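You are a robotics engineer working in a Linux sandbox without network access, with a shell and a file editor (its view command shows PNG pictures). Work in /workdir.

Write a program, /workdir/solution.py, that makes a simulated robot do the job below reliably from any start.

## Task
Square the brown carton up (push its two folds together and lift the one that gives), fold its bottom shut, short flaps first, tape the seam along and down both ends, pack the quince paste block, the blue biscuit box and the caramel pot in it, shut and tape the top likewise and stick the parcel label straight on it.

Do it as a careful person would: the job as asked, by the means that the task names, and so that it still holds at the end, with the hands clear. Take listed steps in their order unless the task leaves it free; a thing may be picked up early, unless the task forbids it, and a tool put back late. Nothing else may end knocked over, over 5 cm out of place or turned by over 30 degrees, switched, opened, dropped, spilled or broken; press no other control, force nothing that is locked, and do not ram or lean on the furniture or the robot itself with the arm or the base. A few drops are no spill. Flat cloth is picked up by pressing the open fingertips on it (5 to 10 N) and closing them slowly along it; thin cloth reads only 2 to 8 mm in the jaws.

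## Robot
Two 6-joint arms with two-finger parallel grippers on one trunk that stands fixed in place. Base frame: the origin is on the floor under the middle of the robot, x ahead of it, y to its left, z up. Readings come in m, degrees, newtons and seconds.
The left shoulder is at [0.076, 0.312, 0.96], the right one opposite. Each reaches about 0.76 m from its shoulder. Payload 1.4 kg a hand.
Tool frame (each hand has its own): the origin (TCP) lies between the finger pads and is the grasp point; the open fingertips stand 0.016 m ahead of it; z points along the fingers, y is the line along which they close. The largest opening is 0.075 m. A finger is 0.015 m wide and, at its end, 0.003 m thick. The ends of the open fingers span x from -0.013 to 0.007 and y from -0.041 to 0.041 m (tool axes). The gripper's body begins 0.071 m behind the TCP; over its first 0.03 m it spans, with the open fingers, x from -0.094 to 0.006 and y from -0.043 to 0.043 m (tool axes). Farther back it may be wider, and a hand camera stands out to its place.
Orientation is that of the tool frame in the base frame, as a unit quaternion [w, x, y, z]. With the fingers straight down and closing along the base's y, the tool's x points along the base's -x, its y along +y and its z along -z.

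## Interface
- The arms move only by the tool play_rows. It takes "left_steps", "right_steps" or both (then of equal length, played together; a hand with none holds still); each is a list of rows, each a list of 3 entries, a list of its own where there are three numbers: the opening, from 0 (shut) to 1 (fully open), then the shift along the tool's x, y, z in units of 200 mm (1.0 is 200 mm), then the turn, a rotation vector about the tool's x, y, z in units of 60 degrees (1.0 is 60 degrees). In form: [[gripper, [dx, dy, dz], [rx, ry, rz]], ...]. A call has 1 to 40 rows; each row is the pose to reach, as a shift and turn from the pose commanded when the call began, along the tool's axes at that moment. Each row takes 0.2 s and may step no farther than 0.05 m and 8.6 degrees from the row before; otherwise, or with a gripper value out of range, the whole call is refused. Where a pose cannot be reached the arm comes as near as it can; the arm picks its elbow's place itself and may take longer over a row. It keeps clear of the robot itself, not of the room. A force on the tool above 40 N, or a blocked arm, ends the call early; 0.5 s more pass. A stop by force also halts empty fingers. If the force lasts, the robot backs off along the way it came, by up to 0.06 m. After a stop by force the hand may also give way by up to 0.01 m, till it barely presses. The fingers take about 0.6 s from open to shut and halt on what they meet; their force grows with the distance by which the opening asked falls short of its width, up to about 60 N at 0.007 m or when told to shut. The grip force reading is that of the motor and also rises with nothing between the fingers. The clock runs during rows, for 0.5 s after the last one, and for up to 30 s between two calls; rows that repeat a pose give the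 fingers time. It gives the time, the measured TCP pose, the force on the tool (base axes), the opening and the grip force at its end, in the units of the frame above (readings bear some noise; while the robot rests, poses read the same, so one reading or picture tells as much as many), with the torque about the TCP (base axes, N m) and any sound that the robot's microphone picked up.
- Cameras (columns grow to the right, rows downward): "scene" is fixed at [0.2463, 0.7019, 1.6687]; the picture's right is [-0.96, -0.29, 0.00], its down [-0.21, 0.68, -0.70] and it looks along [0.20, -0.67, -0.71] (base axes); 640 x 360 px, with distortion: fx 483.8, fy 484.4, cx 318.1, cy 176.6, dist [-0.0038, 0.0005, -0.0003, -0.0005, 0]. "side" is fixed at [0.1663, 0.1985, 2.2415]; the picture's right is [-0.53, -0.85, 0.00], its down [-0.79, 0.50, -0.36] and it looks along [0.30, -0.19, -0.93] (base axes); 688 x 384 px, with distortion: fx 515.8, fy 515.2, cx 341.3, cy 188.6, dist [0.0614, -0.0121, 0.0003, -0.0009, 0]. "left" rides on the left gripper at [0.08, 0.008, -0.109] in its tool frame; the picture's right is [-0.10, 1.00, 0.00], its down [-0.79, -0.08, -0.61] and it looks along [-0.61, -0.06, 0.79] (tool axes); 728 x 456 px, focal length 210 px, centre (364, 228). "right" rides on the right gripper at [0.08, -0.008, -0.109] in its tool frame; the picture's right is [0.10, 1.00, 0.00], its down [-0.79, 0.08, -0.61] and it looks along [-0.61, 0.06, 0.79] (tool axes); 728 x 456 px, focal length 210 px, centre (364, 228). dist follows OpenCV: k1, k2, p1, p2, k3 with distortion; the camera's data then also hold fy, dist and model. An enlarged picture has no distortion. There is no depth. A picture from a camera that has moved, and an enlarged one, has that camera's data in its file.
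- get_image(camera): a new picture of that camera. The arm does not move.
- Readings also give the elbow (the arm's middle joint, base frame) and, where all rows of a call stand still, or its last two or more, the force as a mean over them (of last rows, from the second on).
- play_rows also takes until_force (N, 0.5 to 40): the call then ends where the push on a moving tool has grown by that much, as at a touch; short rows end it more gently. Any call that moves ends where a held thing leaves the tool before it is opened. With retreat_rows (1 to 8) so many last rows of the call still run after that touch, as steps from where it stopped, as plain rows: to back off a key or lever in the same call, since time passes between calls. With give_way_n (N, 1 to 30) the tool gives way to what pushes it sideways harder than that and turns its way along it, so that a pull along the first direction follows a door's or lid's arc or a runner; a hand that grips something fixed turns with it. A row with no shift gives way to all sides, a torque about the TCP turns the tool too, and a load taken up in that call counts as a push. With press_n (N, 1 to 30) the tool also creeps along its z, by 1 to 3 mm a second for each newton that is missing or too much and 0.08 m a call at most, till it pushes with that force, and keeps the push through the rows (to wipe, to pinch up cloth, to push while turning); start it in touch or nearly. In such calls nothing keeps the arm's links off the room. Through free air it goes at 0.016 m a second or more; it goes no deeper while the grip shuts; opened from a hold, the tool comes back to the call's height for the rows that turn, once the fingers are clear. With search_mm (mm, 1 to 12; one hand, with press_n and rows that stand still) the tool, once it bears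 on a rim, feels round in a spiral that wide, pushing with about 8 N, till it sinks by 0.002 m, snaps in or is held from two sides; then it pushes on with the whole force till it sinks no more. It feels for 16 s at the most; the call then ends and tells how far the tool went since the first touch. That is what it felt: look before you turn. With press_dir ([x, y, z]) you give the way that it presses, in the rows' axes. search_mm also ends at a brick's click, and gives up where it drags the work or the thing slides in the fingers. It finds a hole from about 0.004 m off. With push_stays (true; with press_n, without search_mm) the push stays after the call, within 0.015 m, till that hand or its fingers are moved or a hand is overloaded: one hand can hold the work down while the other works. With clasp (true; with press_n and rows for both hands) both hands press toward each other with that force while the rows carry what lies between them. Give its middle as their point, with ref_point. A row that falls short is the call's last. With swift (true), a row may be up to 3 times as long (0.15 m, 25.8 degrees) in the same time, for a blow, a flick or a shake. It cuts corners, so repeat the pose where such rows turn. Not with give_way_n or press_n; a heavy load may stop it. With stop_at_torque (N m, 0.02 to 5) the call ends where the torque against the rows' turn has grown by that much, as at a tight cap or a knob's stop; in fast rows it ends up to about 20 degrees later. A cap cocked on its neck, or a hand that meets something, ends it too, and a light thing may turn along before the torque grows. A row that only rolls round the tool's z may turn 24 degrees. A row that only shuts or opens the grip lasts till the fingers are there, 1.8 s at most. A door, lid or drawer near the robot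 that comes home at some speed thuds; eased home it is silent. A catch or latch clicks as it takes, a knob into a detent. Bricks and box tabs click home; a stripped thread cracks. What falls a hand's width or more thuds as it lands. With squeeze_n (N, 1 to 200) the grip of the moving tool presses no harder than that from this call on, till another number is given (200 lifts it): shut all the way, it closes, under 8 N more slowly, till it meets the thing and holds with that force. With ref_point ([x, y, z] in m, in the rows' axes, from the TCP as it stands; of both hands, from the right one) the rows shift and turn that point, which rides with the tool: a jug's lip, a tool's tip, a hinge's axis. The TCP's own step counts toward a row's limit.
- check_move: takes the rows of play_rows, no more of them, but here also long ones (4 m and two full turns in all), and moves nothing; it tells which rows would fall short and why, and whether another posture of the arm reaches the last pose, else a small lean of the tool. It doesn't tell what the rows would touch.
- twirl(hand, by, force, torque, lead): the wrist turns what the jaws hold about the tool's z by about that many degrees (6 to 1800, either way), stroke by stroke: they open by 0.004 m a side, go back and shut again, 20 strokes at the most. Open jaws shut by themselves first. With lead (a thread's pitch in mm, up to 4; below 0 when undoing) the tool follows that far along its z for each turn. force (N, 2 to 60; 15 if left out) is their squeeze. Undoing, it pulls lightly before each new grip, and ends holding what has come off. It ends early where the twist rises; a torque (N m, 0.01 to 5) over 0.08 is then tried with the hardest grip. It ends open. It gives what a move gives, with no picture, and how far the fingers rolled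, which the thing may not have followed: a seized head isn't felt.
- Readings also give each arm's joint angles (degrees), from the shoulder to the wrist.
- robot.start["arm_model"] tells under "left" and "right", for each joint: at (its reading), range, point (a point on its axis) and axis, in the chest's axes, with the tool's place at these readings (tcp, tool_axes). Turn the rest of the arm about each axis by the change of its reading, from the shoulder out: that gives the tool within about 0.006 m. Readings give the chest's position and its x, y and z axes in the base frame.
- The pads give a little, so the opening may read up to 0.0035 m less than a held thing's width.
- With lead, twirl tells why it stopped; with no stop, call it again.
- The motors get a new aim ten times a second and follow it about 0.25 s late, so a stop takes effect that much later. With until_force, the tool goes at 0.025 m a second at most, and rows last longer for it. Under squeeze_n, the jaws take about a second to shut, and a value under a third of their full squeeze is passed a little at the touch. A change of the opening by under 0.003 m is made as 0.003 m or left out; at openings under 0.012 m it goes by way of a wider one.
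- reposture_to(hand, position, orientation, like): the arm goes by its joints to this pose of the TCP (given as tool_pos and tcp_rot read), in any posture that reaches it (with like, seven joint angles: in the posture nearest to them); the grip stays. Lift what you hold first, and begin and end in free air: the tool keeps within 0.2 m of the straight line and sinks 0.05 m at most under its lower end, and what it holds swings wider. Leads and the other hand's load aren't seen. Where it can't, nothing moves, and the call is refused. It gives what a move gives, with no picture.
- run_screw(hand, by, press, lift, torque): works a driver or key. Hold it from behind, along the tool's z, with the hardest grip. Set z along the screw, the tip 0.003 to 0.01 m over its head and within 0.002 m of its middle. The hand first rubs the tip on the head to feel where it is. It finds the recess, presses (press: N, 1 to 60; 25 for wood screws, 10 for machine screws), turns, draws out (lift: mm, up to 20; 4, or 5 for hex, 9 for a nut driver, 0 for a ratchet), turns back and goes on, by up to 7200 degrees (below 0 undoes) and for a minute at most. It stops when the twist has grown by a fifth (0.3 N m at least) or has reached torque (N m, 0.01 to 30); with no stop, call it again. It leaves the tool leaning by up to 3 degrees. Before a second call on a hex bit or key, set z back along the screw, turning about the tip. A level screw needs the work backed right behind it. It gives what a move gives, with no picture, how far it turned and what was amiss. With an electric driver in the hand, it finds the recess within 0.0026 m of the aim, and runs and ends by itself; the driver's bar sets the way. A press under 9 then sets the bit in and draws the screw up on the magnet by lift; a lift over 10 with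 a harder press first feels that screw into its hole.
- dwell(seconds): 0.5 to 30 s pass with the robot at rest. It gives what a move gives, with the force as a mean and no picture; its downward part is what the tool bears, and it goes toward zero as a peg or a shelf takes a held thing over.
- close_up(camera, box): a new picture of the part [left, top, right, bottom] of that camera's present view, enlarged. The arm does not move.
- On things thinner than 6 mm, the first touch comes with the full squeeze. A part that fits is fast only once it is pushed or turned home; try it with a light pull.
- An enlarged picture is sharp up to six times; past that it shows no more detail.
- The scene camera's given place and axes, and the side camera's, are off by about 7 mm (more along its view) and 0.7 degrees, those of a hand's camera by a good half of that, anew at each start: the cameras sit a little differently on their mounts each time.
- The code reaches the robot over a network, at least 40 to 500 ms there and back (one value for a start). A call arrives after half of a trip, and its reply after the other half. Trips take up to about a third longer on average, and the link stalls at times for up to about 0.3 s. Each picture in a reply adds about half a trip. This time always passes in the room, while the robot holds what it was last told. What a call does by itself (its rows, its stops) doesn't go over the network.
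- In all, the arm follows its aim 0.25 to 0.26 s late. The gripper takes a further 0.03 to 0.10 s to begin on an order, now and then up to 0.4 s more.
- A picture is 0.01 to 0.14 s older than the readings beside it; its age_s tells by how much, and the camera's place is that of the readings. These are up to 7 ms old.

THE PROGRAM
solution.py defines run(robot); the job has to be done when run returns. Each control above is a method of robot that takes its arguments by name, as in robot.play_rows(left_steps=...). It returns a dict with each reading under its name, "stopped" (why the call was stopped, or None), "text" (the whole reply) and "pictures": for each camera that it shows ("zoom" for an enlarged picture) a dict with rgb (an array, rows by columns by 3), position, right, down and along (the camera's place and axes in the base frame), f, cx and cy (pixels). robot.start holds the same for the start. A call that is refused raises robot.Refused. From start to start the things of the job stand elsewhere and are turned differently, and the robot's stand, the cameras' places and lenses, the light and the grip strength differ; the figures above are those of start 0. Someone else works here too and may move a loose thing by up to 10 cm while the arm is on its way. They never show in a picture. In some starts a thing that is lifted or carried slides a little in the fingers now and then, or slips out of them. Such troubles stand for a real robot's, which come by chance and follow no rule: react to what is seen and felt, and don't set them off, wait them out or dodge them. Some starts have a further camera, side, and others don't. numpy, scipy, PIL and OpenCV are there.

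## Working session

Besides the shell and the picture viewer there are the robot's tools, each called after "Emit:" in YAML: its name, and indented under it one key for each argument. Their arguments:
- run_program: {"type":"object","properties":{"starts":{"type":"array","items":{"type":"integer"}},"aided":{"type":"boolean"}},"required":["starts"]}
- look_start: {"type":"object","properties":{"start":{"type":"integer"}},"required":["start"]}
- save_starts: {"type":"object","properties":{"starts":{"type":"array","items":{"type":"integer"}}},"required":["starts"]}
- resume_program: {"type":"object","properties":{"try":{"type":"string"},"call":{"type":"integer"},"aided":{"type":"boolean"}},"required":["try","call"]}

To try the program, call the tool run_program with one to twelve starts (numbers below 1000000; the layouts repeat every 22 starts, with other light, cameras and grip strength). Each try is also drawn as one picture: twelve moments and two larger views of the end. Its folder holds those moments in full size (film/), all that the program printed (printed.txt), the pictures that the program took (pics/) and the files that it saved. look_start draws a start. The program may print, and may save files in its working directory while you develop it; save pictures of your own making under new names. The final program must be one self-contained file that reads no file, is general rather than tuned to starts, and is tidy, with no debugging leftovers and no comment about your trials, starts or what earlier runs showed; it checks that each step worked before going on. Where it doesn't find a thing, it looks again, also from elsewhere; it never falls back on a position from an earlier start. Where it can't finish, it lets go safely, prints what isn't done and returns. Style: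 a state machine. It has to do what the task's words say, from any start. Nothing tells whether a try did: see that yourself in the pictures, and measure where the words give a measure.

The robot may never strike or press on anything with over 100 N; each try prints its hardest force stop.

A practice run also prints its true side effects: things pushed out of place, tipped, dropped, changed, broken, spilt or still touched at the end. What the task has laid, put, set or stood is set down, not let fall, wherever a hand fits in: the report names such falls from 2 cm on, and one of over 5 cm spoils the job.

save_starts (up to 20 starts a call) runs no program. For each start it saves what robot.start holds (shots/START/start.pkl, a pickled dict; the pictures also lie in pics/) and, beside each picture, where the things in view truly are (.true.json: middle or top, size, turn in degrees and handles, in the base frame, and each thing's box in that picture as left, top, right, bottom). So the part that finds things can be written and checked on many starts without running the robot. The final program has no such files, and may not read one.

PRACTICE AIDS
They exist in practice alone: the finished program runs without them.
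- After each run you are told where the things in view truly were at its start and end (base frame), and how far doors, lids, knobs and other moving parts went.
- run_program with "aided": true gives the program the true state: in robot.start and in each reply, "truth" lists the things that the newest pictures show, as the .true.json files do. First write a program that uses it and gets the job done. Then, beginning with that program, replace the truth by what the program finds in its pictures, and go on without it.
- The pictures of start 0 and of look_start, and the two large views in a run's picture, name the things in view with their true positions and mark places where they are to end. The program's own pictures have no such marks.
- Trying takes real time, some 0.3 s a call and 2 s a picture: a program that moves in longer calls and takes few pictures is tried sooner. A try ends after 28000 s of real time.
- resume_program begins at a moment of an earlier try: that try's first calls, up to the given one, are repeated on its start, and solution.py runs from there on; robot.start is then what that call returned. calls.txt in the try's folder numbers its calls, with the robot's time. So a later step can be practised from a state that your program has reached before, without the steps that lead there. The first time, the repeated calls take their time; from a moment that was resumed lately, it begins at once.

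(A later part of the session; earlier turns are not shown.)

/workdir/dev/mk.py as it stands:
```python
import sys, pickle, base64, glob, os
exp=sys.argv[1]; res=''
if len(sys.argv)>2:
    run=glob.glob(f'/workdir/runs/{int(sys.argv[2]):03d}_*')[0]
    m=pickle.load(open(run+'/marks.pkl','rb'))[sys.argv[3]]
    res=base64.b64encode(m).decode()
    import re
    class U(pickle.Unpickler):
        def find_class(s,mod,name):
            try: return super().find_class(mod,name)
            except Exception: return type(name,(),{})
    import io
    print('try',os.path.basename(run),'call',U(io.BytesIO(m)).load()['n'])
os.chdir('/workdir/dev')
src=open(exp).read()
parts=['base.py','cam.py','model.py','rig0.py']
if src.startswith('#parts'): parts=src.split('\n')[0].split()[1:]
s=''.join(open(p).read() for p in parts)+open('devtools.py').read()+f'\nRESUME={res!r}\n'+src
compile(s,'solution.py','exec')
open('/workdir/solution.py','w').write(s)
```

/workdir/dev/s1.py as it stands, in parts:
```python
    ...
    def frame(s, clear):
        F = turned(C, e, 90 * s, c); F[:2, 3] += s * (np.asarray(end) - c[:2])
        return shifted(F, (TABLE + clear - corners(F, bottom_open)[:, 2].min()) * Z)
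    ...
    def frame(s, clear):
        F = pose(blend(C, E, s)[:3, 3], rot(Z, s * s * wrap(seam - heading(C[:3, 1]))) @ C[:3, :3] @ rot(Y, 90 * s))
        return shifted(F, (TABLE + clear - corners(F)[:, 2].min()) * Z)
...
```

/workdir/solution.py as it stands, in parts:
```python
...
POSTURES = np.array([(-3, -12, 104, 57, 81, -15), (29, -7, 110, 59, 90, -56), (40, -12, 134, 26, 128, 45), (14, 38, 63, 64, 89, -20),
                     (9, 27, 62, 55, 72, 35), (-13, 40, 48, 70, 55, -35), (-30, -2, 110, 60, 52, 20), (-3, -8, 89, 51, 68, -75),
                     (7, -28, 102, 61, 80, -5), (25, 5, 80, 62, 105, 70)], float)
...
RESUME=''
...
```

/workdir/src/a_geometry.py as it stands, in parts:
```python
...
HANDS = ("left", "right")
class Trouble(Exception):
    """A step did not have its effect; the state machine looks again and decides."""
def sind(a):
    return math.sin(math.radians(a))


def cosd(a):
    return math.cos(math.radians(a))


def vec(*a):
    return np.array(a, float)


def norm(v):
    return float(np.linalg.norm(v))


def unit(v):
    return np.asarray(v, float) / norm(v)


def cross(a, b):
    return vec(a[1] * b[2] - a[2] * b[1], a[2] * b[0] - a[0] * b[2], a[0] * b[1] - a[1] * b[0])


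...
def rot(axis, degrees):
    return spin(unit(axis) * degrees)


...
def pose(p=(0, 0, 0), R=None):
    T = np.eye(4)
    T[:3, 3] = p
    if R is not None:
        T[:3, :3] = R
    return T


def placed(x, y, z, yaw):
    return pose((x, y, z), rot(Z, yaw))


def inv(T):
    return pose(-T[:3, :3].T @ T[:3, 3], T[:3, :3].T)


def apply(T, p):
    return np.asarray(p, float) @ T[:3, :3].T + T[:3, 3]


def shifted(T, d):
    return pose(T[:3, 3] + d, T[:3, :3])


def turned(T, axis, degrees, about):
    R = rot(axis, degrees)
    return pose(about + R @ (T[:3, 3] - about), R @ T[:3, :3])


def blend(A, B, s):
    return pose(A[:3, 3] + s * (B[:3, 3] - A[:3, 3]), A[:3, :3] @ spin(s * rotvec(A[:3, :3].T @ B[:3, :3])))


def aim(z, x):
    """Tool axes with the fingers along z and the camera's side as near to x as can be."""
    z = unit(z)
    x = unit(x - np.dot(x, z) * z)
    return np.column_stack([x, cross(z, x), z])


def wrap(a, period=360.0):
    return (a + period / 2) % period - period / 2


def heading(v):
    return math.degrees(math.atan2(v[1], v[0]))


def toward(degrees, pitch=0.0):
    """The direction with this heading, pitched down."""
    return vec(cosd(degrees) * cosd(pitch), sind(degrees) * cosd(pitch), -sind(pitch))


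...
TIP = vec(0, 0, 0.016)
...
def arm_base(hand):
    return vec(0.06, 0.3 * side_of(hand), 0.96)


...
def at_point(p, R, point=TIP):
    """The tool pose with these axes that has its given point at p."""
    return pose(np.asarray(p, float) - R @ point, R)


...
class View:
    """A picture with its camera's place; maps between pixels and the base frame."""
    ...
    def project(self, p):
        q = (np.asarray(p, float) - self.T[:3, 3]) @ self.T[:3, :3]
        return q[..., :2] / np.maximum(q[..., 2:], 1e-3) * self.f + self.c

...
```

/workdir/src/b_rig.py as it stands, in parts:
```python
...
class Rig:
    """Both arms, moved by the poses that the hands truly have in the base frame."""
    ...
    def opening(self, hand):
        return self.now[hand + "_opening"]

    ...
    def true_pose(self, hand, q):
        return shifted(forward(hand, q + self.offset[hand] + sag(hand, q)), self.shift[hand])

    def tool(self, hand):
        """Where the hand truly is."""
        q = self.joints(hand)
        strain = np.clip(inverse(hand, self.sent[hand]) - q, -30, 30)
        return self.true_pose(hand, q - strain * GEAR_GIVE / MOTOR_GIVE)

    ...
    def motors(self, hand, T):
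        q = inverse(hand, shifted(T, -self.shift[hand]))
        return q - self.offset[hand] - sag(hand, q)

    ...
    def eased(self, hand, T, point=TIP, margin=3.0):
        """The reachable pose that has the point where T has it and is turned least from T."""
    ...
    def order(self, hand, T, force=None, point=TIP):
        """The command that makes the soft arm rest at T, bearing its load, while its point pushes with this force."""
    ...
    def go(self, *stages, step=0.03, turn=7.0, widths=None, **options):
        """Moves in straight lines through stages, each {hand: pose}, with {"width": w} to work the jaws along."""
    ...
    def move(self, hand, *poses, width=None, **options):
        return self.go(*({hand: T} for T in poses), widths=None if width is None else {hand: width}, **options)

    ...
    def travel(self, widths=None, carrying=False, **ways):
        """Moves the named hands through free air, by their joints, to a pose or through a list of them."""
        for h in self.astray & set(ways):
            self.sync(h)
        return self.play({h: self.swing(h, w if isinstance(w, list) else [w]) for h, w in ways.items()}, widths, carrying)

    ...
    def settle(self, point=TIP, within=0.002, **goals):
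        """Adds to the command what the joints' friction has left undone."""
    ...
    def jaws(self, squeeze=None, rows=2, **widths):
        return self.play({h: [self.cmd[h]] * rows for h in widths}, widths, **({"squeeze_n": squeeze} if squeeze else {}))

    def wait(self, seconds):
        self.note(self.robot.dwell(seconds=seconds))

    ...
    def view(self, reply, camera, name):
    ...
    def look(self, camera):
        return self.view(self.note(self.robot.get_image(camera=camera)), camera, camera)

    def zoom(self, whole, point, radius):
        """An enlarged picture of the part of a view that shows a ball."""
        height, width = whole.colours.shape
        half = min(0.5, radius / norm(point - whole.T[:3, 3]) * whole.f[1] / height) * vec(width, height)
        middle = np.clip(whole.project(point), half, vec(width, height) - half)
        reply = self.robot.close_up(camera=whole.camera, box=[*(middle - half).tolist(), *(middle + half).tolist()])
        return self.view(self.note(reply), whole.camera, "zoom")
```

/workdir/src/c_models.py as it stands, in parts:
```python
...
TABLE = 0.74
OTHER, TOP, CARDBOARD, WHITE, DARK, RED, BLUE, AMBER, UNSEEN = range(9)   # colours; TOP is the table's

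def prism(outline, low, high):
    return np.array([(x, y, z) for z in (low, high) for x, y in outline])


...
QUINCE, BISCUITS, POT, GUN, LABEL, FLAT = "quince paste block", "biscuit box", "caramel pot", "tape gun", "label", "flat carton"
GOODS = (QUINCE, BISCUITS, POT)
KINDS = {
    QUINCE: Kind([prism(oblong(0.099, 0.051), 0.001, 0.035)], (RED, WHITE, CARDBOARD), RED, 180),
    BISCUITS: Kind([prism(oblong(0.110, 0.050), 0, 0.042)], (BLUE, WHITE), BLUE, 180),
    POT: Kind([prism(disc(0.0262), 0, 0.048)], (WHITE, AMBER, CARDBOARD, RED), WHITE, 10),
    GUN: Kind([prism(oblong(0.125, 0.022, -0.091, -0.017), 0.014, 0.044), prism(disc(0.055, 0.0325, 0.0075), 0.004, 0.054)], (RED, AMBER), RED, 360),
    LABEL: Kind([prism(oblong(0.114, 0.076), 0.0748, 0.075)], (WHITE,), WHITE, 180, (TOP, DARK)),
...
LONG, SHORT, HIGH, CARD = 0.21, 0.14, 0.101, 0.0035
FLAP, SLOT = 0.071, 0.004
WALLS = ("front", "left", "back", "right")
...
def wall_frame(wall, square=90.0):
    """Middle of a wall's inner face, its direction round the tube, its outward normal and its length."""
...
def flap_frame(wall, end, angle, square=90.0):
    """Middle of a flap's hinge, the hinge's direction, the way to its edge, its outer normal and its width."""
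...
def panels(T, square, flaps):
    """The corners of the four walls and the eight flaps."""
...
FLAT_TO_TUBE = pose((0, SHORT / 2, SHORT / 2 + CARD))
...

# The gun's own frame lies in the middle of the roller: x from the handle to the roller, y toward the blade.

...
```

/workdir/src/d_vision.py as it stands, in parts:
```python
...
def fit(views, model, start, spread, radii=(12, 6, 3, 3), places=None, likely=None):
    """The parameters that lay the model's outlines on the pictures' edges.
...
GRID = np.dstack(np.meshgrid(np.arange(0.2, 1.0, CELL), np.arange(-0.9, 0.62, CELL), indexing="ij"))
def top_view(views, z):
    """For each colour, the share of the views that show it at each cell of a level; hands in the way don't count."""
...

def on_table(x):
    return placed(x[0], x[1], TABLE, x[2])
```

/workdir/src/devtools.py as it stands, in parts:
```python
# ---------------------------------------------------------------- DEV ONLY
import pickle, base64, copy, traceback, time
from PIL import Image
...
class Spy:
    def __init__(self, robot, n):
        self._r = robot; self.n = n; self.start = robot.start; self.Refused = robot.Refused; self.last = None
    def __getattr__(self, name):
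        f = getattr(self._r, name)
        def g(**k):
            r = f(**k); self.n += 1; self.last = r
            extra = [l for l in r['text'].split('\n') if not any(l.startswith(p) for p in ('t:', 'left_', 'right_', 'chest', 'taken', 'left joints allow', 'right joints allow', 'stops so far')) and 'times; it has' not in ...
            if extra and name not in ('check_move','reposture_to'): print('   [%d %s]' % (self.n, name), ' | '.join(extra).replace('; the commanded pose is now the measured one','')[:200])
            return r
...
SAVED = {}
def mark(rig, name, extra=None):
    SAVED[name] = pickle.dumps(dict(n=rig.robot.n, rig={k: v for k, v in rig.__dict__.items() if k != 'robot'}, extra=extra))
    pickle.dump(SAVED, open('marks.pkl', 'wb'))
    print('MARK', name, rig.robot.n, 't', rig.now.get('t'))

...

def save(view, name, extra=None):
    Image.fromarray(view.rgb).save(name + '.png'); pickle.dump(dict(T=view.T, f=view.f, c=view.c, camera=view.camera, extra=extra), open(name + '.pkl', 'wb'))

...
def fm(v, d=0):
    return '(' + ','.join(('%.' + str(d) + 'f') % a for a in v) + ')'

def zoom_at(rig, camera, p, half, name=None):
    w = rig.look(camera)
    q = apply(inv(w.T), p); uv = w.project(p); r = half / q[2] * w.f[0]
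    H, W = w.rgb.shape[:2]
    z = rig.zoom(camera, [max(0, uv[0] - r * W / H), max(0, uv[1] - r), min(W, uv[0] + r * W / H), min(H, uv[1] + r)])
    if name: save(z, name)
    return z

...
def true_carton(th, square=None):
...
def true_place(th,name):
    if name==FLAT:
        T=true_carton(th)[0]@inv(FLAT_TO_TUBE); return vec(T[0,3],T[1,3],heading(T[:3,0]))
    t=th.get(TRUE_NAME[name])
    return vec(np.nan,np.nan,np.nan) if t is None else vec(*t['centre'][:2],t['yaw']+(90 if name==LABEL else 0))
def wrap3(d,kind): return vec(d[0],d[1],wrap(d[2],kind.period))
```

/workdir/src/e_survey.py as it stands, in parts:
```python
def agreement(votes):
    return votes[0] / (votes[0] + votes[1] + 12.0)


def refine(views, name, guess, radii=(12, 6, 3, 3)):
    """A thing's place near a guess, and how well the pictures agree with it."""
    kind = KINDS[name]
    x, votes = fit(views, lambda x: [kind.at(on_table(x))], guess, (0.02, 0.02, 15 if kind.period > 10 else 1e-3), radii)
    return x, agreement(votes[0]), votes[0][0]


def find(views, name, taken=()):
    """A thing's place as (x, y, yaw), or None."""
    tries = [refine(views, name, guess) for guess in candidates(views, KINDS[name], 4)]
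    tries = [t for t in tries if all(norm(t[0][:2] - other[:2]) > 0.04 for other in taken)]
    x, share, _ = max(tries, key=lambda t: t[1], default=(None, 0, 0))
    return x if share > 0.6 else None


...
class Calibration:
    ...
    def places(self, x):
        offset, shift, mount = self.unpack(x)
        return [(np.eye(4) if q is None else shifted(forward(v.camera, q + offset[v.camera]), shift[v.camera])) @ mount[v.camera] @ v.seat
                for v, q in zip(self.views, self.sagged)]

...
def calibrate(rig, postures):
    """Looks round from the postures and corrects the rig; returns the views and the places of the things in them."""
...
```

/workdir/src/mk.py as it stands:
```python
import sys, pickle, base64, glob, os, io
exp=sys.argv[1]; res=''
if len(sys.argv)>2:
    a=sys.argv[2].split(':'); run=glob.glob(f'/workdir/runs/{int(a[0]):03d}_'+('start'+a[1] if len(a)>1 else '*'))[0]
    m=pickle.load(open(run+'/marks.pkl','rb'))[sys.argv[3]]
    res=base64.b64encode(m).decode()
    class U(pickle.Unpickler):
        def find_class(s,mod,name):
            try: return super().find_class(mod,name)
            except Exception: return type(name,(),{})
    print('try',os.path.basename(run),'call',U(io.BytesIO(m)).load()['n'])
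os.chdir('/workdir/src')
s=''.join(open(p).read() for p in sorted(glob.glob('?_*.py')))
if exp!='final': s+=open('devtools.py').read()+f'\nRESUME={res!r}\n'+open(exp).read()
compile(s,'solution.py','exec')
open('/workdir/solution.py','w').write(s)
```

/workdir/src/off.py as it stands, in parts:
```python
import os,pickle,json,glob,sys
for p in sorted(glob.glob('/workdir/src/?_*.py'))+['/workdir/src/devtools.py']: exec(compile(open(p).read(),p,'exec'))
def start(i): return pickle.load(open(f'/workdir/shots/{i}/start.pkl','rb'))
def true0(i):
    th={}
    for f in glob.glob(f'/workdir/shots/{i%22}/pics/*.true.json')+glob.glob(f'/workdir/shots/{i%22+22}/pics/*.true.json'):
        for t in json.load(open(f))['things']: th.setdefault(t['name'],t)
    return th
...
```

```bash
cd /workdir/src; python3 - <<'E'
s=open('c_models.py').read()
s=s.replace('''# The gun's own frame''','''
def lying(x):
    """The boards of the tube that lies at (x, y, yaw) with its corner at an angle."""
    return panels(on_table(x) @ FLAT_TO_TUBE, x[3], {})


def rim_frame(x, legs):
    """The middle of the standing carton's rim, with x along the seam; with legs it stands on open flaps."""
    return placed(x[0], x[1], TABLE + HIGH + (FLAP if legs else CARD / 2), x[2])


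def standing(x, legs):
    """The boards of the carton that stands at (x, y, heading), then its corner's angle and its four upper flaps'."""
    tube = pose((cosd(x[3]) * SHORT / 2, 0, -HIGH / 2), np.column_stack([Z, X, Y]))
    flaps = {(wall, "top"): angle for wall, angle in zip(WALLS, x[4:])}
    flaps.update({(wall, "bottom"): 0.0 if legs else 90.0 for wall in WALLS})
    return panels(rim_frame(x, legs) @ tube, x[3], flaps)


# The gun's own frame''')
s=s.replace('''def prism(outline''','''def on_table(x):
    return placed(x[0], x[1], TABLE, x[2])


def prism(outline''',1)
s+='''

# ---- clearances


def hand_balls(width):
    """The gripper and its camera as balls (x, y, z, radius) in the tool frame."""
    balls = []
    for z in (0.013, 0.005, -0.006, -0.02, -0.038, -0.06):
        depth = (TIP[2] - z) / 0.087
        r = 0.002 + 0.009 * depth
        for x in np.linspace(0.006 - r, r - 0.011 - 0.081 * depth, 2 + int(4 * depth)):
            balls += [(x, s * (width / 2 + r), z, r) for s in (-1, 1)]
    balls += [(x, y, -0.087, 0.017) for x in np.linspace(-0.08, -0.008, 4) for y in (-0.03, 0, 0.03)]
    balls += [(x, 0, -0.12, 0.007) for x in np.linspace(0, 0.06, 5)]
    return np.array(balls + [(-0.044, 0, -0.125, 0.034), (-0.044, 0, -0.166, 0.04), (0.08, 0, -0.112, 0.016)])


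OPEN_HAND, SHUT_HAND = hand_balls(0.075), hand_balls(0.0)


def block(T, middle, size):
    """An obstacle: the map into its own frame and its half sizes."""
    return inv(T @ pose(middle)), vec(*size) / 2


def clearance(T, balls, blocks):
    """The least gap between the balls of a thing at T and the blocks."""
    gaps = [1.0]
    for into, half in blocks:
        d = np.abs(apply(into @ T, balls[:, :3])) - half
        gaps.append((np.linalg.norm(np.maximum(d, 0), axis=1) + np.minimum(d.max(1), 0) - balls[:, 3]).min())
    return min(gaps)
'''
open('c_models.py','w').write(s)
s=open('d_vision.py').read()
s=s[:s.index("\n\ndef on_table(x):")]
open('d_vision.py','w').write(s)
E
cat > f_scene.py <<'E'


# ================================================================ what is known of the table

HOME = {"left": vec(-8, -20, 109, 57, 63, -14), "right": vec(-24, -24, 104, 63, 58, -30)}
UPRIGHT, FLARED = (0, 0, 0, 0), (0, -34, 0, -34)


class Scene:
    """The places of the things and the carton's state, as last seen."""

    def __init__(self, rig):
        self.rig, self.places, self.overview, self.edges = rig, {}, None, None
        self.tube = None                      # the lying carton: x, y, yaw, corner
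        self.box, self.legs = None, True      # the standing one: x, y, heading, corner, four flaps

    def survey(self, postures):
        views, self.places = calibrate(self.rig, postures)
        self.overview = next(view for view in views if view.camera == "scene")
        flat = self.places.pop(FLAT)
        self.tube = vec(flat[0], flat[1], wrap(flat[2], 180), 2.0)
        bare = cv2.morphologyEx(np.uint8(top_view(views, TABLE)[TOP] > 0.5), cv2.MORPH_OPEN, np.ones((5, 5)))
        _, parts, sizes, _ = cv2.connectedComponentsWithStats(bare)
        cells = GRID[parts == 1 + np.argmax(sizes[1:, cv2.CC_STAT_AREA])]
        self.edges = cv2.convexHull(cells.astype(np.float32))

    def support(self, point):
        """How far a point lies inside the table's edge."""
        return cv2.pointPolygonTest(self.edges, (float(point[0]), float(point[1])), True)

    def home(self, *hands):
        self.rig.travel(**{h: self.rig.true_pose(h, HOME[h]) for h in hands or HANDS})

    def views(self, point, radius, hands=HANDS):
        return [self.rig.zoom(self.overview, point, radius)] + [self.rig.look(h) for h in hands]

    # ---- loose things

    def see(self, name, views):
        """Updates a thing's place from the views; tells whether it was found."""
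        others = [place for other, place in self.places.items() if other != name]
        place, share = refine(views, name, self.places[name])[:2] if name in self.places else (None, 0)
        if share < 0.75:
            place = find(views, name, others)
        if place is not None:
            self.places[name] = place
        return place is not None

    def seek(self, name):
        """Looks for a thing with all cameras, from one posture after another."""
        self.home()
        views = []
        for q in [None, *POSTURES[[6, 0, 3, 5, 4]]]:
            if q is not None:
                self.rig.travel(**{h: self.rig.true_pose(h, q) for h in HANDS})
            views += [self.rig.look(camera) for camera in self.rig.cameras]
            if self.see(name, views):
                return self.home()
        self.home()
        raise Trouble(f"the {name} is not to be seen")

    def obstacles(self, but=None):
        blocks = []
        for name, place in self.places.items():
            T, corners = on_table(place), np.concatenate(KINDS[name].bodies)
            if name == LABEL:
                T = on_table((*place[:2], wrap(place[2], 180)))
                blocks.append(block(T, (0.026, 0, 0.037), (0.122, 0.12, 0.075)))
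            if name != but:
                blocks.append(block(T, (corners.min(0) + corners.max(0)) / 2, KINDS[name].size))
        return blocks

    # ---- the carton

    def see_tube(self, expected, spread=(0.02, 0.02, 8, 10), hands=HANDS):
        views = self.views(apply(on_table(expected), (0, 0, 0.05)), 0.22, hands)
        self.tube, votes = fit(views, lambda x: [(lying(x), (CARDBOARD,), (TOP,))], expected, spread, (30, 15, 8, 4, 3))
        return agreement(votes[0])

    def see_box(self, expected, hands=HANDS):
        views = self.views(rim_frame(expected, self.legs)[:3, 3] - 0.04 * Z, 0.19, hands)
        self.box, votes = fit(views, lambda x: [(standing(x, self.legs), (CARDBOARD,), (TOP, WHITE))], expected,
                              (0.02, 0.02, 8, 3, 8, 8, 8, 8), (30, 15, 8, 4, 3))
        return agreement(votes[0])

    def rim(self):
        return rim_frame(self.box, self.legs)
E
cat > g_goods.py <<'E'


# ================================================================ handling the goods

PACKING_SPOT = vec(0.425, 0.015, 90)
WORK_AREA = block(np.eye(4), (0.42, -0.2, TABLE), (0.4, 0.8, 1))
PACKING_TILT = {QUINCE: 0, BISCUITS: 0, POT: -30}
GOODS_SQUEEZE = 12


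def goods_grip(name, tilt):
    """The left hand's pose over a thing's place: it closes across the thing and leans along it."""
    return at_point((0, 0, KINDS[name].size[2] - 0.024), rot(Y, -tilt) @ aim(-Z, X))


def footprint(name):
    """A thing's outline as balls."""
    length, width, height = KINDS[name].size
    if name == POT:
        return vec((0, 0, height / 2, width / 2))
    return vec(*[(x, y, height / 2, 0.003) for x in np.linspace(-1, 1, 7) * length / 2 for y in np.linspace(-1, 1, 3) * width / 2])


def open_carton(W):
    """The carton with flared short flaps as obstacles."""
    return [block(W, (0, 0, -0.015), (LONG + 0.01, SHORT + 0.01, HIGH + FLAP)), block(W, (0, 0, 0.045), (LONG + 0.09, SHORT, 0.04))]


def grasps(rig, name, place, tilts, blocks):
    """The ways to take a thing, best first, as (its frame, grip)."""
    ways = []
    for yaw in np.arange(0, 360, 15) if name == POT else (place[2], place[2] + 180):
        for tilt in tilts:
            S, G = on_table((*place[:2], yaw)), goods_grip(name, tilt)
            room = rig.room("left", S @ G)
            if room > 3:
                gap = min(clearance(shifted(S @ G, up * Z), OPEN_HAND, blocks) for up in (0, 0.02, 0.05))
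                if gap > 0.004:
                    ways.append((min(room, 15) + 1000 * min(gap, 0.02) - abs(tilt) / 5, S, G))
    return [way[1:] for way in sorted(ways, key=lambda way: -way[0])]


def out_of_way(name, place):
    return clearance(on_table(place), footprint(name), [WORK_AREA]) > 0


def ready(scene, name, place):
    """Whether a thing can be taken from there as it has to be held for packing."""
    blocks = scene.obstacles(name) + open_carton(rim_frame(PACKING_SPOT, False))
    return bool(grasps(scene.rig, name, place, [PACKING_TILT[name]], blocks))


def free_spot(scene, name, G, for_packing):
    """Where a thing held with this grip can be set down beside the work area, or None."""
    blocks, here = scene.obstacles(name), scene.places[name]
    if scene.box is not None:
        blocks += open_carton(scene.rim())
    spots = [vec(x, y, yaw) for x in np.arange(0.28, 0.72, 0.02) for y in np.arange(0.24, 0.5, 0.02) for yaw in range(-90, 271, 30)]
    for spot in sorted(spots, key=lambda s: 2 * abs(s[1] - 0.33) + (s[0] if name == POT else -s[0]) + 0.2 * norm(s[:2] - here[:2]) + 0.05 * abs(sind(s[2]))):
        S = on_table(spot)
        if (scene.support(spot) > 0.03 and out_of_way(name, spot - (0, 0.01, 0)) and clearance(S, footprint(name), blocks) > 0.03
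                and scene.rig.room("left", S @ G) > 4 and clearance(S @ G, OPEN_HAND, blocks) > 0.008
                and (not for_packing or ready(scene, name, spot))):
            return spot
    return None


def hover(scene, name, choose):
    """Brings the open hand over a thing, following it if it has moved; returns the thing's frame and the grip."""
    rig = scene.rig
    for _ in range(4):
        way = choose(scene.places[name])
        if way is None:
            raise Trouble(f"the {name} can't be taken where it is")
        S, G = way
        for height in (0.11, 0.045):
            above = rig.eased("left", shifted(S @ G, height * Z))
            if height > 0.1:
                rig.travel({"left": 0.075}, left=[rig.eased("left", shifted(above, 0.05 * Z)), above])
            else:
                rig.move("left", above)
                rig.settle(left=above)
            before = scene.places[name]
            if not scene.see(name, [rig.look("left")]):
                rig.move("left", shifted(above, 0.06 * Z))
                scene.seek(name)
                break
            place = scene.places[name]
            S = on_table((*place[:2], heading(S[:3, 0]) + (0 if name == POT else wrap(place[2] - before[2], 180))))
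            if norm(place[:2] - before[:2]) > (0.015 if height > 0.1 else 0.006):
                rig.move("left", rig.eased("left", shifted(S @ G, 0.11 * Z)) if norm(place[:2] - before[:2]) < 0.03 else shifted(above, 0.04 * Z))
                break
        else:
            return S, G
    raise Trouble(f"the {name} doesn't stay in its place")


def take(scene, name, choose):
    rig = scene.rig
    S, G = hover(scene, name, choose)
    rig.move("left", shifted(S @ G, 0.025 * Z), S @ G, step=0.015)
    rig.settle(left=S @ G, within=0.003)
    rig.jaws(GOODS_SQUEEZE, left=0)
    if not -0.006 < rig.opening("left") - KINDS[name].size[1] < 0.005:
        raise Trouble(f"the {name} is not in the jaws")
    return S, G


def set_aside(scene, name, for_packing):
    """Carries a thing, as low as the others allow, to a free spot; tells whether it had a way to do so."""
    rig, plan = scene.rig, {}

    def choose(place):
        blocks = scene.obstacles(name) + (open_carton(scene.rim()) if scene.box is not None else [])
        for S, G in grasps(rig, name, place, range(-30, 61, 15), blocks)[:4]:
            plan["spot"] = free_spot(scene, name, G, for_packing)
            if plan["spot"] is not None:
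                return S, G
        return None
    if choose(scene.places[name]) is None:
        return False
    S, G = take(scene, name, choose)
    E = on_table(plan["spot"])
    turn = rig.motors("left", E @ G)[5] - rig.motors("left", S @ G)[5]
    about = min((wrap(plan["spot"][2] - heading(S[:3, 0])) + k for k in (-360, 0, 360)), key=lambda a: abs(a - turn))
    way = [placed(*(S[:3, 3] + s * (E[:3, 3] - S[:3, 3])), heading(S[:3, 0]) + s * about) for s in np.linspace(0, 1, 9)]
    free = min(min(clearance(T, footprint(name), scene.obstacles(name)), clearance(T @ G, OPEN_HAND, scene.obstacles(name))) for T in way[1:])
    lift = 0.02 if free > 0.012 else 0.065
    if rig.move("left", *[rig.eased("left", shifted(T @ G, lift * Z)) for T in way], carrying=True):
        raise Trouble(f"the {name} has slipped")
    rig.settle(left=shifted(E @ G, lift * Z))
    rig.move("left", shifted(rig.cmd["left"], -(lift + 0.002) * Z), step=0.015)
    rig.jaws(left=0.075)
    rig.move("left", shifted(E @ G, 0.04 * Z), rig.eased("left", shifted(E @ G, 0.12 * Z)))
    scene.places[name] = plan["spot"]
    if not scene.see(name, [rig.look("left")]):
        scene.seek(name)
    return True


def draw_near(scene, name):
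    """Drags a thing that is too far to be taken toward the left shoulder, with the fingertips on its top."""
    rig, place = scene.rig, scene.places[name]
    top = vec(*place[:2], TABLE + KINDS[name].size[2])
    out = unit((top - arm_base("left")) * (1, 1, 0))
    R = aim(out - 2 * Z, -Z)
    way = [at_point(top + d * out, R) for d in np.linspace(0.003, -0.1, 6)]
    above = rig.eased("left", shifted(way[0], 0.03 * Z))
    rig.travel({"left": 0.025}, left=[rig.eased("left", shifted(way[2], 0.14 * Z)), above])
    rig.settle(left=above)
    rig.move("left", rig.eased("left", way[0]), *[rig.order("left", T, -4 * Z - min(k, 1) * 3 * out) for k, T in enumerate(way)], step=0.012)
    rig.move("left", rig.eased("left", shifted(way[-1], 0.1 * Z)))
    scene.places[name] = place - 0.09 * out
    if not scene.see(name, [rig.look("left")]):
        scene.seek(name)


def clear_table(scene):
    """Sets the goods beside the work area, where they can be taken for packing if there is room."""
    drawn = 0
    for _ in range(9):
        waiting = [name for name in GOODS if not out_of_way(name, scene.places[name])]
        unready = [name for name in GOODS if not ready(scene, name, scene.places[name])]
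        todo = sorted({*waiting, *unready}, key=lambda name: -scene.places[name][1])
        if any(set_aside(scene, name, True) for name in todo) or any(set_aside(scene, name, False) for name in waiting):
            continue
        far = [name for name in todo if norm(scene.places[name][:2] - arm_base("left")[:2]) > 0.5 and name != POT]
        if not far:
            break
        draw_near(scene, far[0])
    if not all(out_of_way(name, scene.places[name]) for name in GOODS):
        raise Trouble("the goods are still in the way")
E
sed -i '/    drawn = 0/d' g_goods.py
cat >> devtools.py <<'E'

def keep_truth(rig):
    rig.th = {}
def save_views(views, name, extra=None):
    pickle.dump(([dict(v.__dict__) for v in views], extra), open(name + '.pkl', 'wb'))
def things(scene, tag=''):
    th = scene.rig.robot.th
    print(tag, ' '.join('%s%s%s' % (n[0].upper(), fm(p * (1000, 1000, 1)), 'e' + fm(wrap3(p - true_place(th, n), KINDS[n]) * (1000, 1000, n != POT))) for n, p in scene.places.items() if n in GOODS))
E
python3 - <<'E'
s=open('/workdir/src/devtools.py').read()
s=s.replace("self.last = None\n","self.last = None; self.th = {}\n",1).replace("self.n += 1; self.last = r\n","self.n += 1; self.last = r; self.th.update({t['name']: t for t in r.get('truth') or []})\n")
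s=s.replace("def keep_truth(rig):\n    rig.th = {}\n","")
s=s[:s.index("def mark(rig")]+'''def mark(scene, name, extra=None):
    rig = scene.rig; keep = rig.robot; rig.robot = None; ov = scene.overview; rgb = ov.rgb; ov.rgb = None; ov.colours = np.zeros(ov.colours.shape, np.uint8)
    SAVED[name] = zlib.compress(pickle.dumps(dict(n=keep.n, rig=rig.__dict__, scene={k: v for k, v in scene.__dict__.items() if k not in ('rig', 'overview')}, ov=ov.__dict__, extra=extra)))
    rig.robot = keep; ov.rgb = rgb
    pickle.dump(SAVED, open('marks.pkl', 'wb'))
    print('MARK', name, keep.n, 't', rig.now.get('t'))

def begin(robot):
    st = pickle.loads(zlib.decompress(base64.b64decode(RESUME))) if RESUME else None
    rig = Rig.__new__(Rig)
    spy = Spy(robot, st['n'] if st else 0)
    scene = Scene(rig)
    if st:
        rig.__dict__.update(st['rig']); rig.robot = spy; scene.__dict__.update(st['scene'])
        scene.overview = View.__new__(View); scene.overview.__dict__.update(st['ov'])
    else:
        rig.__init__(spy)
    return scene, rig, (st['extra'] if st else None)

'''+s[s.index("def save(view"):]
s=s.replace("import pickle, base64,","import pickle, zlib, base64,")
s=s.replace("""    w = rig.look(camera)
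    q = apply(inv(w.T), p); uv = w.project(p); r = half / q[2] * w.f[0]
    H, W = w.rgb.shape[:2]
    z = rig.zoom(camera, [max(0, uv[0] - r * W / H), max(0, uv[1] - r), min(W, uv[0] + r * W / H), min(H, uv[1] + r)])
""","    z = rig.zoom(rig.look(camera), p, half)\n")
open('/workdir/src/devtools.py','w').write(s)
s=open('/workdir/src/mk.py').read()
s=s.replace("import sys,","import zlib, sys,").replace("io.BytesIO(m)","io.BytesIO(zlib.decompress(m))")
open('/workdir/src/mk.py','w').write(s)
E
cat > /tmp/t.py <<'E'
exec(open('/workdir/src/off.py').read())
class Fake:
    Refused=Exception
    def __init__(s,i): s.start=start(i)
NEAR=[.33,.27,.29,.33,.32,.29,.29,.29,.35,.355,.27,.30,.25,.30,.32,.34,.34,.33,.33,.27,.32,.33]
LEFT=[.49,.5,.32,.34,.38,.31,.49,.5,.47,.26,.44,.42,.29,.5,.4,.35,.43,.44,.3,.5,.46,.5]
for i in range(22):
    rig=Rig(Fake(i)); sc=Scene(rig); th=true0(i)
    sc.places={n:true_place(th,n) for n in (LABEL,QUINCE,BISCUITS,POT)}
    sc.edges=cv2.convexHull(np.float32([(NEAR[i],LEFT[i]),(NEAR[i],-.9),(1,-.9),(1,LEFT[i])]))
    log=[]; t0=time.time()
    def set_aside(scene,name,fp):
        for S,G in grasps(rig,name,scene.places[name],range(-30,61,15),scene.obstacles(name))[:4]:
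            spot=free_spot(scene,name,G,fp)
            if spot is not None:
                log.append('%s%s%s'%(name[0].upper(),'' if fp else '?',fm(spot*(100,100,1)))); scene.places[name]=spot; return True
        return False
    def draw_near(scene,name):
        p=scene.places[name]; out=unit(vec(*p[:2],0)-arm_base('left')*(1,1,0)); scene.places[name]=p-0.09*out; log.append('draw'+name[0].upper())
    try: clear_table(sc)
    except Trouble as e: log.append('FAIL')
    print(i,' '.join(log),'unready',[n[0] for n in GOODS if not ready(sc,n,sc.places[n])],'%.1fs'%(time.time()-t0))
E
python3 /tmp/t.py
```

```text
0 Q(60,32,120) B(46,34,180) unready [] 0.4s
1 C(30,32,180) B(58,34,-60) unready [] 0.2s
2 C(32,28,180) B(54,28,180) Q(42,28,-90) unready [] 0.3s
3 Q(54,30,180) C(36,30,180) drawB FAIL unready ['b'] 3.5s
4 Q(60,32,-60) B(46,32,180) unready ['c'] 0.4s
5 B(60,28,60) C(32,28,180) Q(46,28,180) unready [] 0.3s
6 B(60,32,-60) Q(46,32,180) C(32,32,180) unready [] 0.4s
7 B(54,32,180) C(32,32,180) Q(42,32,-90) unready [] 0.6s
8 C(38,32,180) B(54,32,180) drawQ drawQ drawQ Q(52,42,180) unready [] 0.7s
9 drawQ drawQ FAIL unready ['q', 'c'] 2.8s
10 B(60,32,-60) C(30,32,180) Q(46,32,180) unready [] 0.4s
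11 B(60,32,-60) C(34,32,180) Q(46,32,180) unready [] 0.4s
12 C(28,26,180) B(54,26,180) Q(40,26,180) unready [] 0.3s
13 B(60,32,120) Q(50,26,180) unready [] 0.5s
14 B(60,32,-60) Q(50,32,120) FAIL unready ['c'] 0.3s
15 B(60,32,-60) drawQ Q(46,32,180) unready [] 0.3s
16 C(38,32,180) Q(60,32,-60) drawB B(50,32,120) unready [] 0.4s
17 C(36,32,180) Q(60,34,-60) drawB B(50,32,-60) unready [] 0.4s
18 C(36,26,180) Q(54,26,180) drawB FAIL unready ['b'] 1.1s
19 B(60,36,-60) unready [] 0.2s
20 B(54,32,180) Q(40,34,180) unready [] 0.5s
21 C(36,32,180) B(60,34,120) Q(48,32,180) unready [] 0.4s
```

```bash
cd /workdir/src; python3 - <<'E'
s=open('g_goods.py').read()
s=s.replace('''WORK_AREA = block(np.eye(4), (0.42, -0.2, TABLE), (0.4, 0.8, 1))
''','')
s=s.replace('''def out_of_way(name, place):
    return clearance(on_table(place), footprint(name), [WORK_AREA]) > 0
''','''def opening_spot(scene):
    """Where the flat carton has room for a hand at either fold."""
    return vec(np.clip(scene.places[LABEL][0] - 0.2, 0.42, 0.46), max(-0.11, scene.places[GUN][1] + 0.335), 0, 2)


def out_of_way(scene, name, place, margin=0.0):
    balls = footprint(name)
    return (apply(on_table(place), balls[:, :3])[:, 1] - balls[:, 3]).min() > opening_spot(scene)[1] + 0.275 + margin
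''')
old=s[s.index("    spots = [vec(x, y, yaw)"):s.index("def hover(")]
new='''    roomy = scene.support((0.5, 0.33)) > 0.03
    outward = -1 if name == POT and (roomy or for_packing) else 1
    spots = [vec(x, y, yaw) for x in np.arange(0.28, 0.73, 0.01) for y in np.arange(0.2, 0.46, 0.015) if scene.support((x, y)) > 0.028
             for yaw in range(-90, 270, 30)]
    for spot in sorted(spots, key=lambda s: 2 * abs(s[1] - 0.33) - outward * s[0] + 0.1 * norm(s[:2] - here[:2]) + 0.08 * abs(sind(s[2]))):
        S = on_table(spot)
        if (out_of_way(scene, name, spot, 0.008) and clearance(S, footprint(name), blocks) > (0.028 if roomy else 0.016)
                and scene.rig.room("left", S @ G) > 4 and clearance(S @ G, OPEN_HAND, blocks) > 0.008
                and (not for_packing or ready(scene, name, spot))):
            return spot
    return None


'''
s=s.replace(old,new)
s=s.replace("gap = min(clearance(shifted(S @ G, up * Z), OPEN_HAND, blocks) for","gap = min(clearance(shifted(S @ G, up * Z), OPEN_HAND, blocks + [TABLE_TOP]) for")
s=s.replace("range(-30, 61, 15), blocks)[:4]","CARRYING_TILTS, blocks)[:5]")
s=s.replace("GOODS_SQUEEZE = 12\n","CARRYING_TILTS = (-30, -15, 0, 15, 30, 42, 50)\nGOODS_SQUEEZE = 12\nTABLE_TOP = block(np.eye(4), (0, 0, TABLE - 0.1), (3, 3, 0.2))\n")
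old=s[s.index("def clear_table("):]
new='''def clear_table(scene):
    """Sets the goods beside the work area; where there is room, so that they can be taken for packing."""
    for _ in range(10):
        todo = sorted(GOODS, key=lambda name: -scene.places[name][1])
        waiting = [name for name in todo if not out_of_way(scene, name, scene.places[name])]
        roomy = scene.support((0.5, 0.33)) > 0.03
        if not waiting:
            return
        if any(set_aside(scene, name, True) for name in waiting if roomy or name != POT) or any(set_aside(scene, name, False) for name in waiting):
            continue
        far = max(waiting, key=lambda name: norm(scene.places[name][:2] - arm_base("left")[:2]))
        if norm(scene.places[far][:2] - arm_base("left")[:2]) > 0.45:
            draw_near(scene, far)
        elif not any(set_aside(scene, name, False) for name in todo[::-1] if name not in waiting):
            break
    raise Trouble("the goods are still in the way")
'''
s=s.replace(old,new)
open('g_goods.py','w').write(s)
t=open('/tmp/t.py').read()
t=t.replace("range(-30,61,15),scene.obstacles(name))[:4]","CARRYING_TILTS,scene.obstacles(name))[:5]").replace("    sc.edges=","    sc.places[GUN]=vec(.53,true_place(th,FLAT)[1]-.29,0)\n    sc.edges=")
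open('/tmp/t.py','w').write(t)
E
python3 /tmp/t.py
```

```text
0 B(54,34,180) unready ['q'] 0.2s
1 C(30,34,180) B(58,34,-60) unready [] 0.5s
2 B(54,29,180) Q(41,29,180) C?(59,22,60) unready ['b'] 0.8s
3 Q(54,31,180) B(41,31,180) C?(62,25,60) unready [] 0.8s
4 Q(54,34,180) B(40,34,180) drawC C(35,25,180) unready [] 1.0s
5 B(54,28,180) Q(41,28,180) C?(60,20,60) unready [] 0.7s
6 Q(60,34,-60) C(32,34,180) unready [] 0.4s
7 B(54,34,180) C(32,34,180) Q(54,25,180) unready [] 1.3s
8 C(38,34,180) B(54,34,180) drawQ drawQ drawQ Q(54,25,180) unready [] 1.3s
9 C?(43,23,180) drawQ Q?(67,23,180) unready ['q'] 0.7s
10 C(30,34,180) Q(60,34,-60) unready ['b'] 0.4s
11 B(54,34,180) C(33,34,180) Q(54,25,180) unready [] 1.1s
12 B(54,26,180) Q(41,26,180) C?(31,26,180) unready [] 0.7s
13 Q(52,29,60) unready ['b'] 0.8s
14 B(54,34,180) Q(40,34,180) drawC C(35,25,180) unready [] 1.1s
15 B(60,32,-60) drawQ Q(48,32,180) unready [] 0.4s
16 C(37,34,180) Q(54,34,180) drawB B(54,25,180) unready [] 1.1s
17 Q(54,34,180) drawB unready [] 0.3s
18 Q(54,26,180) B(41,26,180) C?(67,26,180) unready [] 0.7s
19 B(60,37,-60) unready [] 0.6s
20 B(54,34,180) Q(40,34,180) unready [] 1.1s
21 C(36,34,180) B(54,34,180) Q(52,25,180) unready [] 1.4s
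```

```bash
cd /workdir/src; cat > h_square.py <<'E'


# ================================================================ squaring the carton up


def drag_flat(scene):
    """Slides the flat carton to the opening spot under the fingertips of both hands."""
    rig, start, goal = scene.rig, scene.tube, opening_spot(scene)
    corner = vec(goal[0], min(start[1] + 0.02, goal[1]), *goal[2:])

    def hands(x, up=0.0, force=0.0):
        tips = {h: apply(on_table(x), (0, y, 0.01 + up)) for h, y in (("left", 0.135), ("right", -0.1))}
        return {h: rig.order(h, at_point(p, aim(toward(heading(p - arm_base(h)), 62), -Z)), -force * Z) for h, p in tips.items()}
    rig.travel({h: 0 for h in HANDS}, **hands(start, 0.08))
    way = [a + s * (b - a) for a, b in ((start, corner), (corner, goal)) for s in np.linspace(0, 1, 4)]
    rig.go(hands(start), *[hands(x, force=7) for x in way], hands(goal), hands(goal, 0.08), step=0.015)


def break_open(scene):
    """Pushes the folds together and lifts the right one; returns where the hands met the folds."""
    rig, F = scene.rig, on_table(scene.tube)
    ex, ey = F[:3, 0], F[:3, 1]
    L = at_point(apply(F, (0, 0.178, 0)), aim(-sind(36) * ey - cosd(36) * Z, -ex), vec(0, 0.003, 0.016))
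    R = at_point(apply(F, (0, -0.185, 0)), aim(sind(36) * ey - cosd(36) * Z, -ex), vec(0, -0.009, 0.016))

    def beside(gap, up):
        return {"left": shifted(L, gap * ey + up * Z), "right": shifted(R, -gap * ey + up * Z)}
    rig.travel({"left": 0, "right": 0.012}, **beside(0.02, 0.05))
    rig.go(beside(0.02, -0.008), step=0.015)
    rig.go(beside(-0.012, -0.012), step=0.006)
    L, R = rig.tool("left"), rig.tool("right")
    lifting = ((8, 0), (9, 0.002), (14, 0.008), (14, 0.016), (14, 0.026), (12, 0.04), (8, 0.06), (5, 0.08), (4, 0.1))
    rig.go(*[{"left": rig.order("left", L, -push * ey - 4 * Z),
              "right": rig.order("right", shifted(R, up * Z + (SHORT - math.sqrt(SHORT ** 2 - up ** 2)) * ey), push * ey + 0.5 * Z)}
             for push, up in lifting], step=0.006)
    return L, R


def raise_wall(scene, L, R):
    """Swings the right wall up and lets it sink back, which leaves the tube half open."""
    rig, ey = scene.rig, on_table(scene.tube)[:3, 1]

    def on_arc(a):
        return shifted(R, 0.135 * (sind(a) * Z + (1 - cosd(a)) * ey))
    rig.go(*[{"left": rig.order("left", L, -4 * ey - 4 * Z), "right": rig.order("right", on_arc(a), 3 * (sind(a) * ey + cosd(a) * Z))}
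             for a in (55, 65, 75, 85)], step=0.01)
    rig.move("right", *map(on_arc, (70, 55, 40, 25)), shifted(on_arc(25), -0.04 * ey), step=0.01)


def over_bend(scene):
    """Leans the tube far past square and holds it there, so that it springs back to square."""
    rig, F = scene.rig, on_table(scene.tube)
    ex, ey = F[:3, 0], F[:3, 1]
    hinge = apply(F, (0, -0.035, CARD))

    def wall(a, along):
        return hinge + along * (sind(a) * Z - cosd(a) * ey)

    def astride(a):
        R = aim(ey - Z, -ex)
        if a >= 80:
            return pose(wall(a, SHORT) + R[:, 2] * ((0.028 * cosd(a / 2) - CARD) / sind(a / 2) - 0.016), R)
        return at_point(wall(a, 0.105) - CARD * (sind(a) * ey + cosd(a) * Z), R, vec(0, -0.028, 0.016))

    def on_top(a, down=0.0, ahead=0.0):
        lean = np.interp(a, (95, 135), (35, 8))
        T = at_point(wall(a, SHORT) + 0.032 * ey + CARD * Z, aim(sind(lean) * ey - cosd(lean) * Z, -ex), vec(0, 0.0375, 0.016))
        return rig.order("right", T, ahead * ey - down * Z)
    rest = scene.tube[3]
    rig.move("right", shifted(astride(rest), -0.06 * ey), width=0.056)
    rig.move("right", shifted(astride(rest), -0.02 * ey),
             *[rig.order("right", astride(a), 4 * (sind(a) * ey + cosd(a) * Z)) for a in (45, 60, 75, 88) if a > rest],
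             rig.order("right", astride(95), 3 * ey - 15 * Z), step=0.011)
    L = rig.tool("left")
    rig.move("left", shifted(L, 0.02 * ey + 0.02 * Z), shifted(L, 0.06 * ey + 0.15 * Z))
    rig.move("right", *[on_top(a, np.interp(a, (95, 110, 140), (15, 11, 6)), np.interp(a, (95, 110), (3, 0))) for a in np.linspace(100, 138, 6)],
             step=0.01, width=0.075)
    rig.wait(20)
    rig.move("right", *[on_top(a, 3) for a in np.linspace(130, 92, 6)], shifted(on_top(92), 0.05 * Z), step=0.01)


def stand_up(scene):
    """Takes the tube by its upper bottom flap and stands it bottom up on the packing spot."""
    rig, square = scene.rig, scene.tube[3]
    C = on_table(scene.tube) @ FLAT_TO_TUBE
    hinge = flap_frame("back", "bottom", 0, square)[0]
    E = pose((*PACKING_SPOT[:2], TABLE + FLAP + HIGH / 2), rot(Y, 90)) @ pose((0, -hinge[1] / 2, 0))
    corners = np.concatenate(panels(np.eye(4), square, {}))

    def hand(s, clear, approach):
        F = pose(blend(C, E, s)[:3, 3], rot(Z, -s * s * scene.tube[2]) @ C[:3, :3] @ rot(Y, 90 * s))
        F = shifted(F, (TABLE + clear - apply(F, corners)[:, 2].min()) * Z)
        G = pose(hinge - 0.037 * X + 0.01 * Y, aim(toward(approach), cross(toward(approach), Z)))
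        return F @ turned(G, Y, max(18 - 90 * s, sind(90 * s) - 8 * cosd(90 * s)), hinge)
    approach = max(range(30, 56, 4), key=lambda a: min(min(rig.room("right", hand(s, 0.02, a)) for s in (0, 0.3, 0.6, 1)),
                                                       rig.room("right", hand(0, -0.012, a) @ pose(-0.07 * Z))))
    P = hand(0, 0, approach)
    A = shifted(P, -0.012 * Z)
    before = rig.eased("right", A @ pose(-0.08 * Z))
    rig.travel({"right": 0.045}, right=[shifted(before, 0.12 * Z), before])
    rig.move("right", A, step=0.015)
    rig.settle(right=A)
    rig.jaws(15, right=0)
    if rig.opening("right") < 0.001:
        raise Trouble("the flap is not in the jaws")
    if rig.move("right", P, *[hand(s, 0.025, approach) for s in np.linspace(0.1, 1, 10)], step=0.02, turn=6, carrying=True):
        raise Trouble("the carton has slipped")
    rig.move("right", hand(1, 0.005, approach), hand(1, -0.003, approach), step=0.008)
    rig.jaws(right=0.03)
    rig.move("right", rig.eased("right", rig.cmd["right"] @ pose(-0.085 * Z)))
E
cat >> devtools.py <<'E'

def tube_err(scene, tag, share=None):
    T, sq, fl = true_carton(scene.rig.robot.th); F = T @ inv(FLAT_TO_TUBE)
    t = vec(F[0, 3], F[1, 3], heading(F[:3, 0]), sq)
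    print(tag, 'tube', fm(scene.tube * (1000, 1000, 1, 1)), 'e', fm((scene.tube - t) * (1000, 1000, 1, 1)), 'tilt%.0f' % math.degrees(math.acos(min(1, F[2, 2]))), '' if share is None else 'a%.2f' % share)
def true_box(th, hd):
    T, sq, fl = true_carton(th)
    end = 'top' if T[2, 0] > 0 else 'bottom'; up = T[:3, 0] * np.sign(T[2, 0])
    mid = apply(T, (0, -cosd(sq) * SHORT / 2, 0)) + up * HIGH / 2
    h = hd + wrap(heading(T[:3, 1]) - hd, 180); R = rot(Z, h)
    ang = [fl.get((max(WALLS, key=lambda w: (T[:3, :3] @ wall_frame(w, sq)[2]) @ (R @ d)), end), np.nan) for d in (-Y, X, Y, -X)]
    u = T[:3, :3] @ wall_frame('left', sq)[1]; u = R.T @ u; u = u * np.sign(u[1])
    return vec(mid[0], mid[1], h, math.degrees(math.atan2(u[1], -u[0])), *ang), mid[2], math.degrees(math.acos(min(1, up[2])))
def box_err(scene, tag, share=None):
    t, z, tilt = true_box(scene.rig.robot.th, scene.box[2]); k = (1000, 1000, 1, 1, 1, 1, 1, 1)
    print(tag, 'box', fm(t * k), 'e', fm((scene.box - t) * k), ('z%.0f tilt%.0f' % (1000 * z, tilt)) if tilt > 1.5 else '', '' if share is None else 'a%.2f' % share)
def spy_views(scene):
    f = scene.views; cnt = [0]
    def g(*a, **k):
        v = f(*a, **k); save_views(v, 'v%03d' % scene.rig.robot.n, dict(scene.rig.robot.th)); return v
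    return g
E
cat > x2.py <<'E'
def run(robot):
    scene,rig,_=begin(robot)
    global calibrate
    c0=calibrate
    def c1(*a):
        v,p=c0(*a); save_views(v,'survey',dict(rig.robot.th)); return v,p
    calibrate=c1
    try:
        scene.survey(POSTURES)
        for n in (LABEL,GUN,*GOODS):
            if n not in scene.places: print('seek',n); scene.seek(n)
        e=scene.edges.reshape(-1,2); print('off',*[fm(rig.offset[h],1) for h in HANDS],'edges',fm([1000*(0.45-scene.support((0.45,-0.1))),1000*(0.2+scene.support((0.55,0.2)))]))
        things(scene); mark(scene,'survey')
        clear_table(scene); scene.home(); things(scene); 
        tube_err(scene,'flat',scene.see_tube(scene.tube,(0.03,0.03,10,1e-3))); mark(scene,'clear')
        drag_flat(scene); scene.home(); tube_err(scene,'dragged',scene.see_tube(opening_spot(scene),(0.03,0.03,10,1e-3))); mark(scene,'dragged')
        L,R=break_open(scene); raise_wall(scene,L,R)
        tube_err(scene,'rest',scene.see_tube(vec(*scene.tube[:3],30))); mark(scene,'rest')
        if scene.tube[3]<15: return
        over_bend(scene); scene.home(); tube_err(scene,'square',scene.see_tube(vec(*scene.tube[:3],90))); mark(scene,'square')
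        stand_up(scene); scene.home(); box_err(scene,'stands',scene.see_box(vec(*PACKING_SPOT,90,*UPRIGHT))); mark(scene,'stands')
    except Trouble as e: print('TROUBLE',e); things(scene)
E
python3 mk.py x2.py
```

```text
(no output)
```

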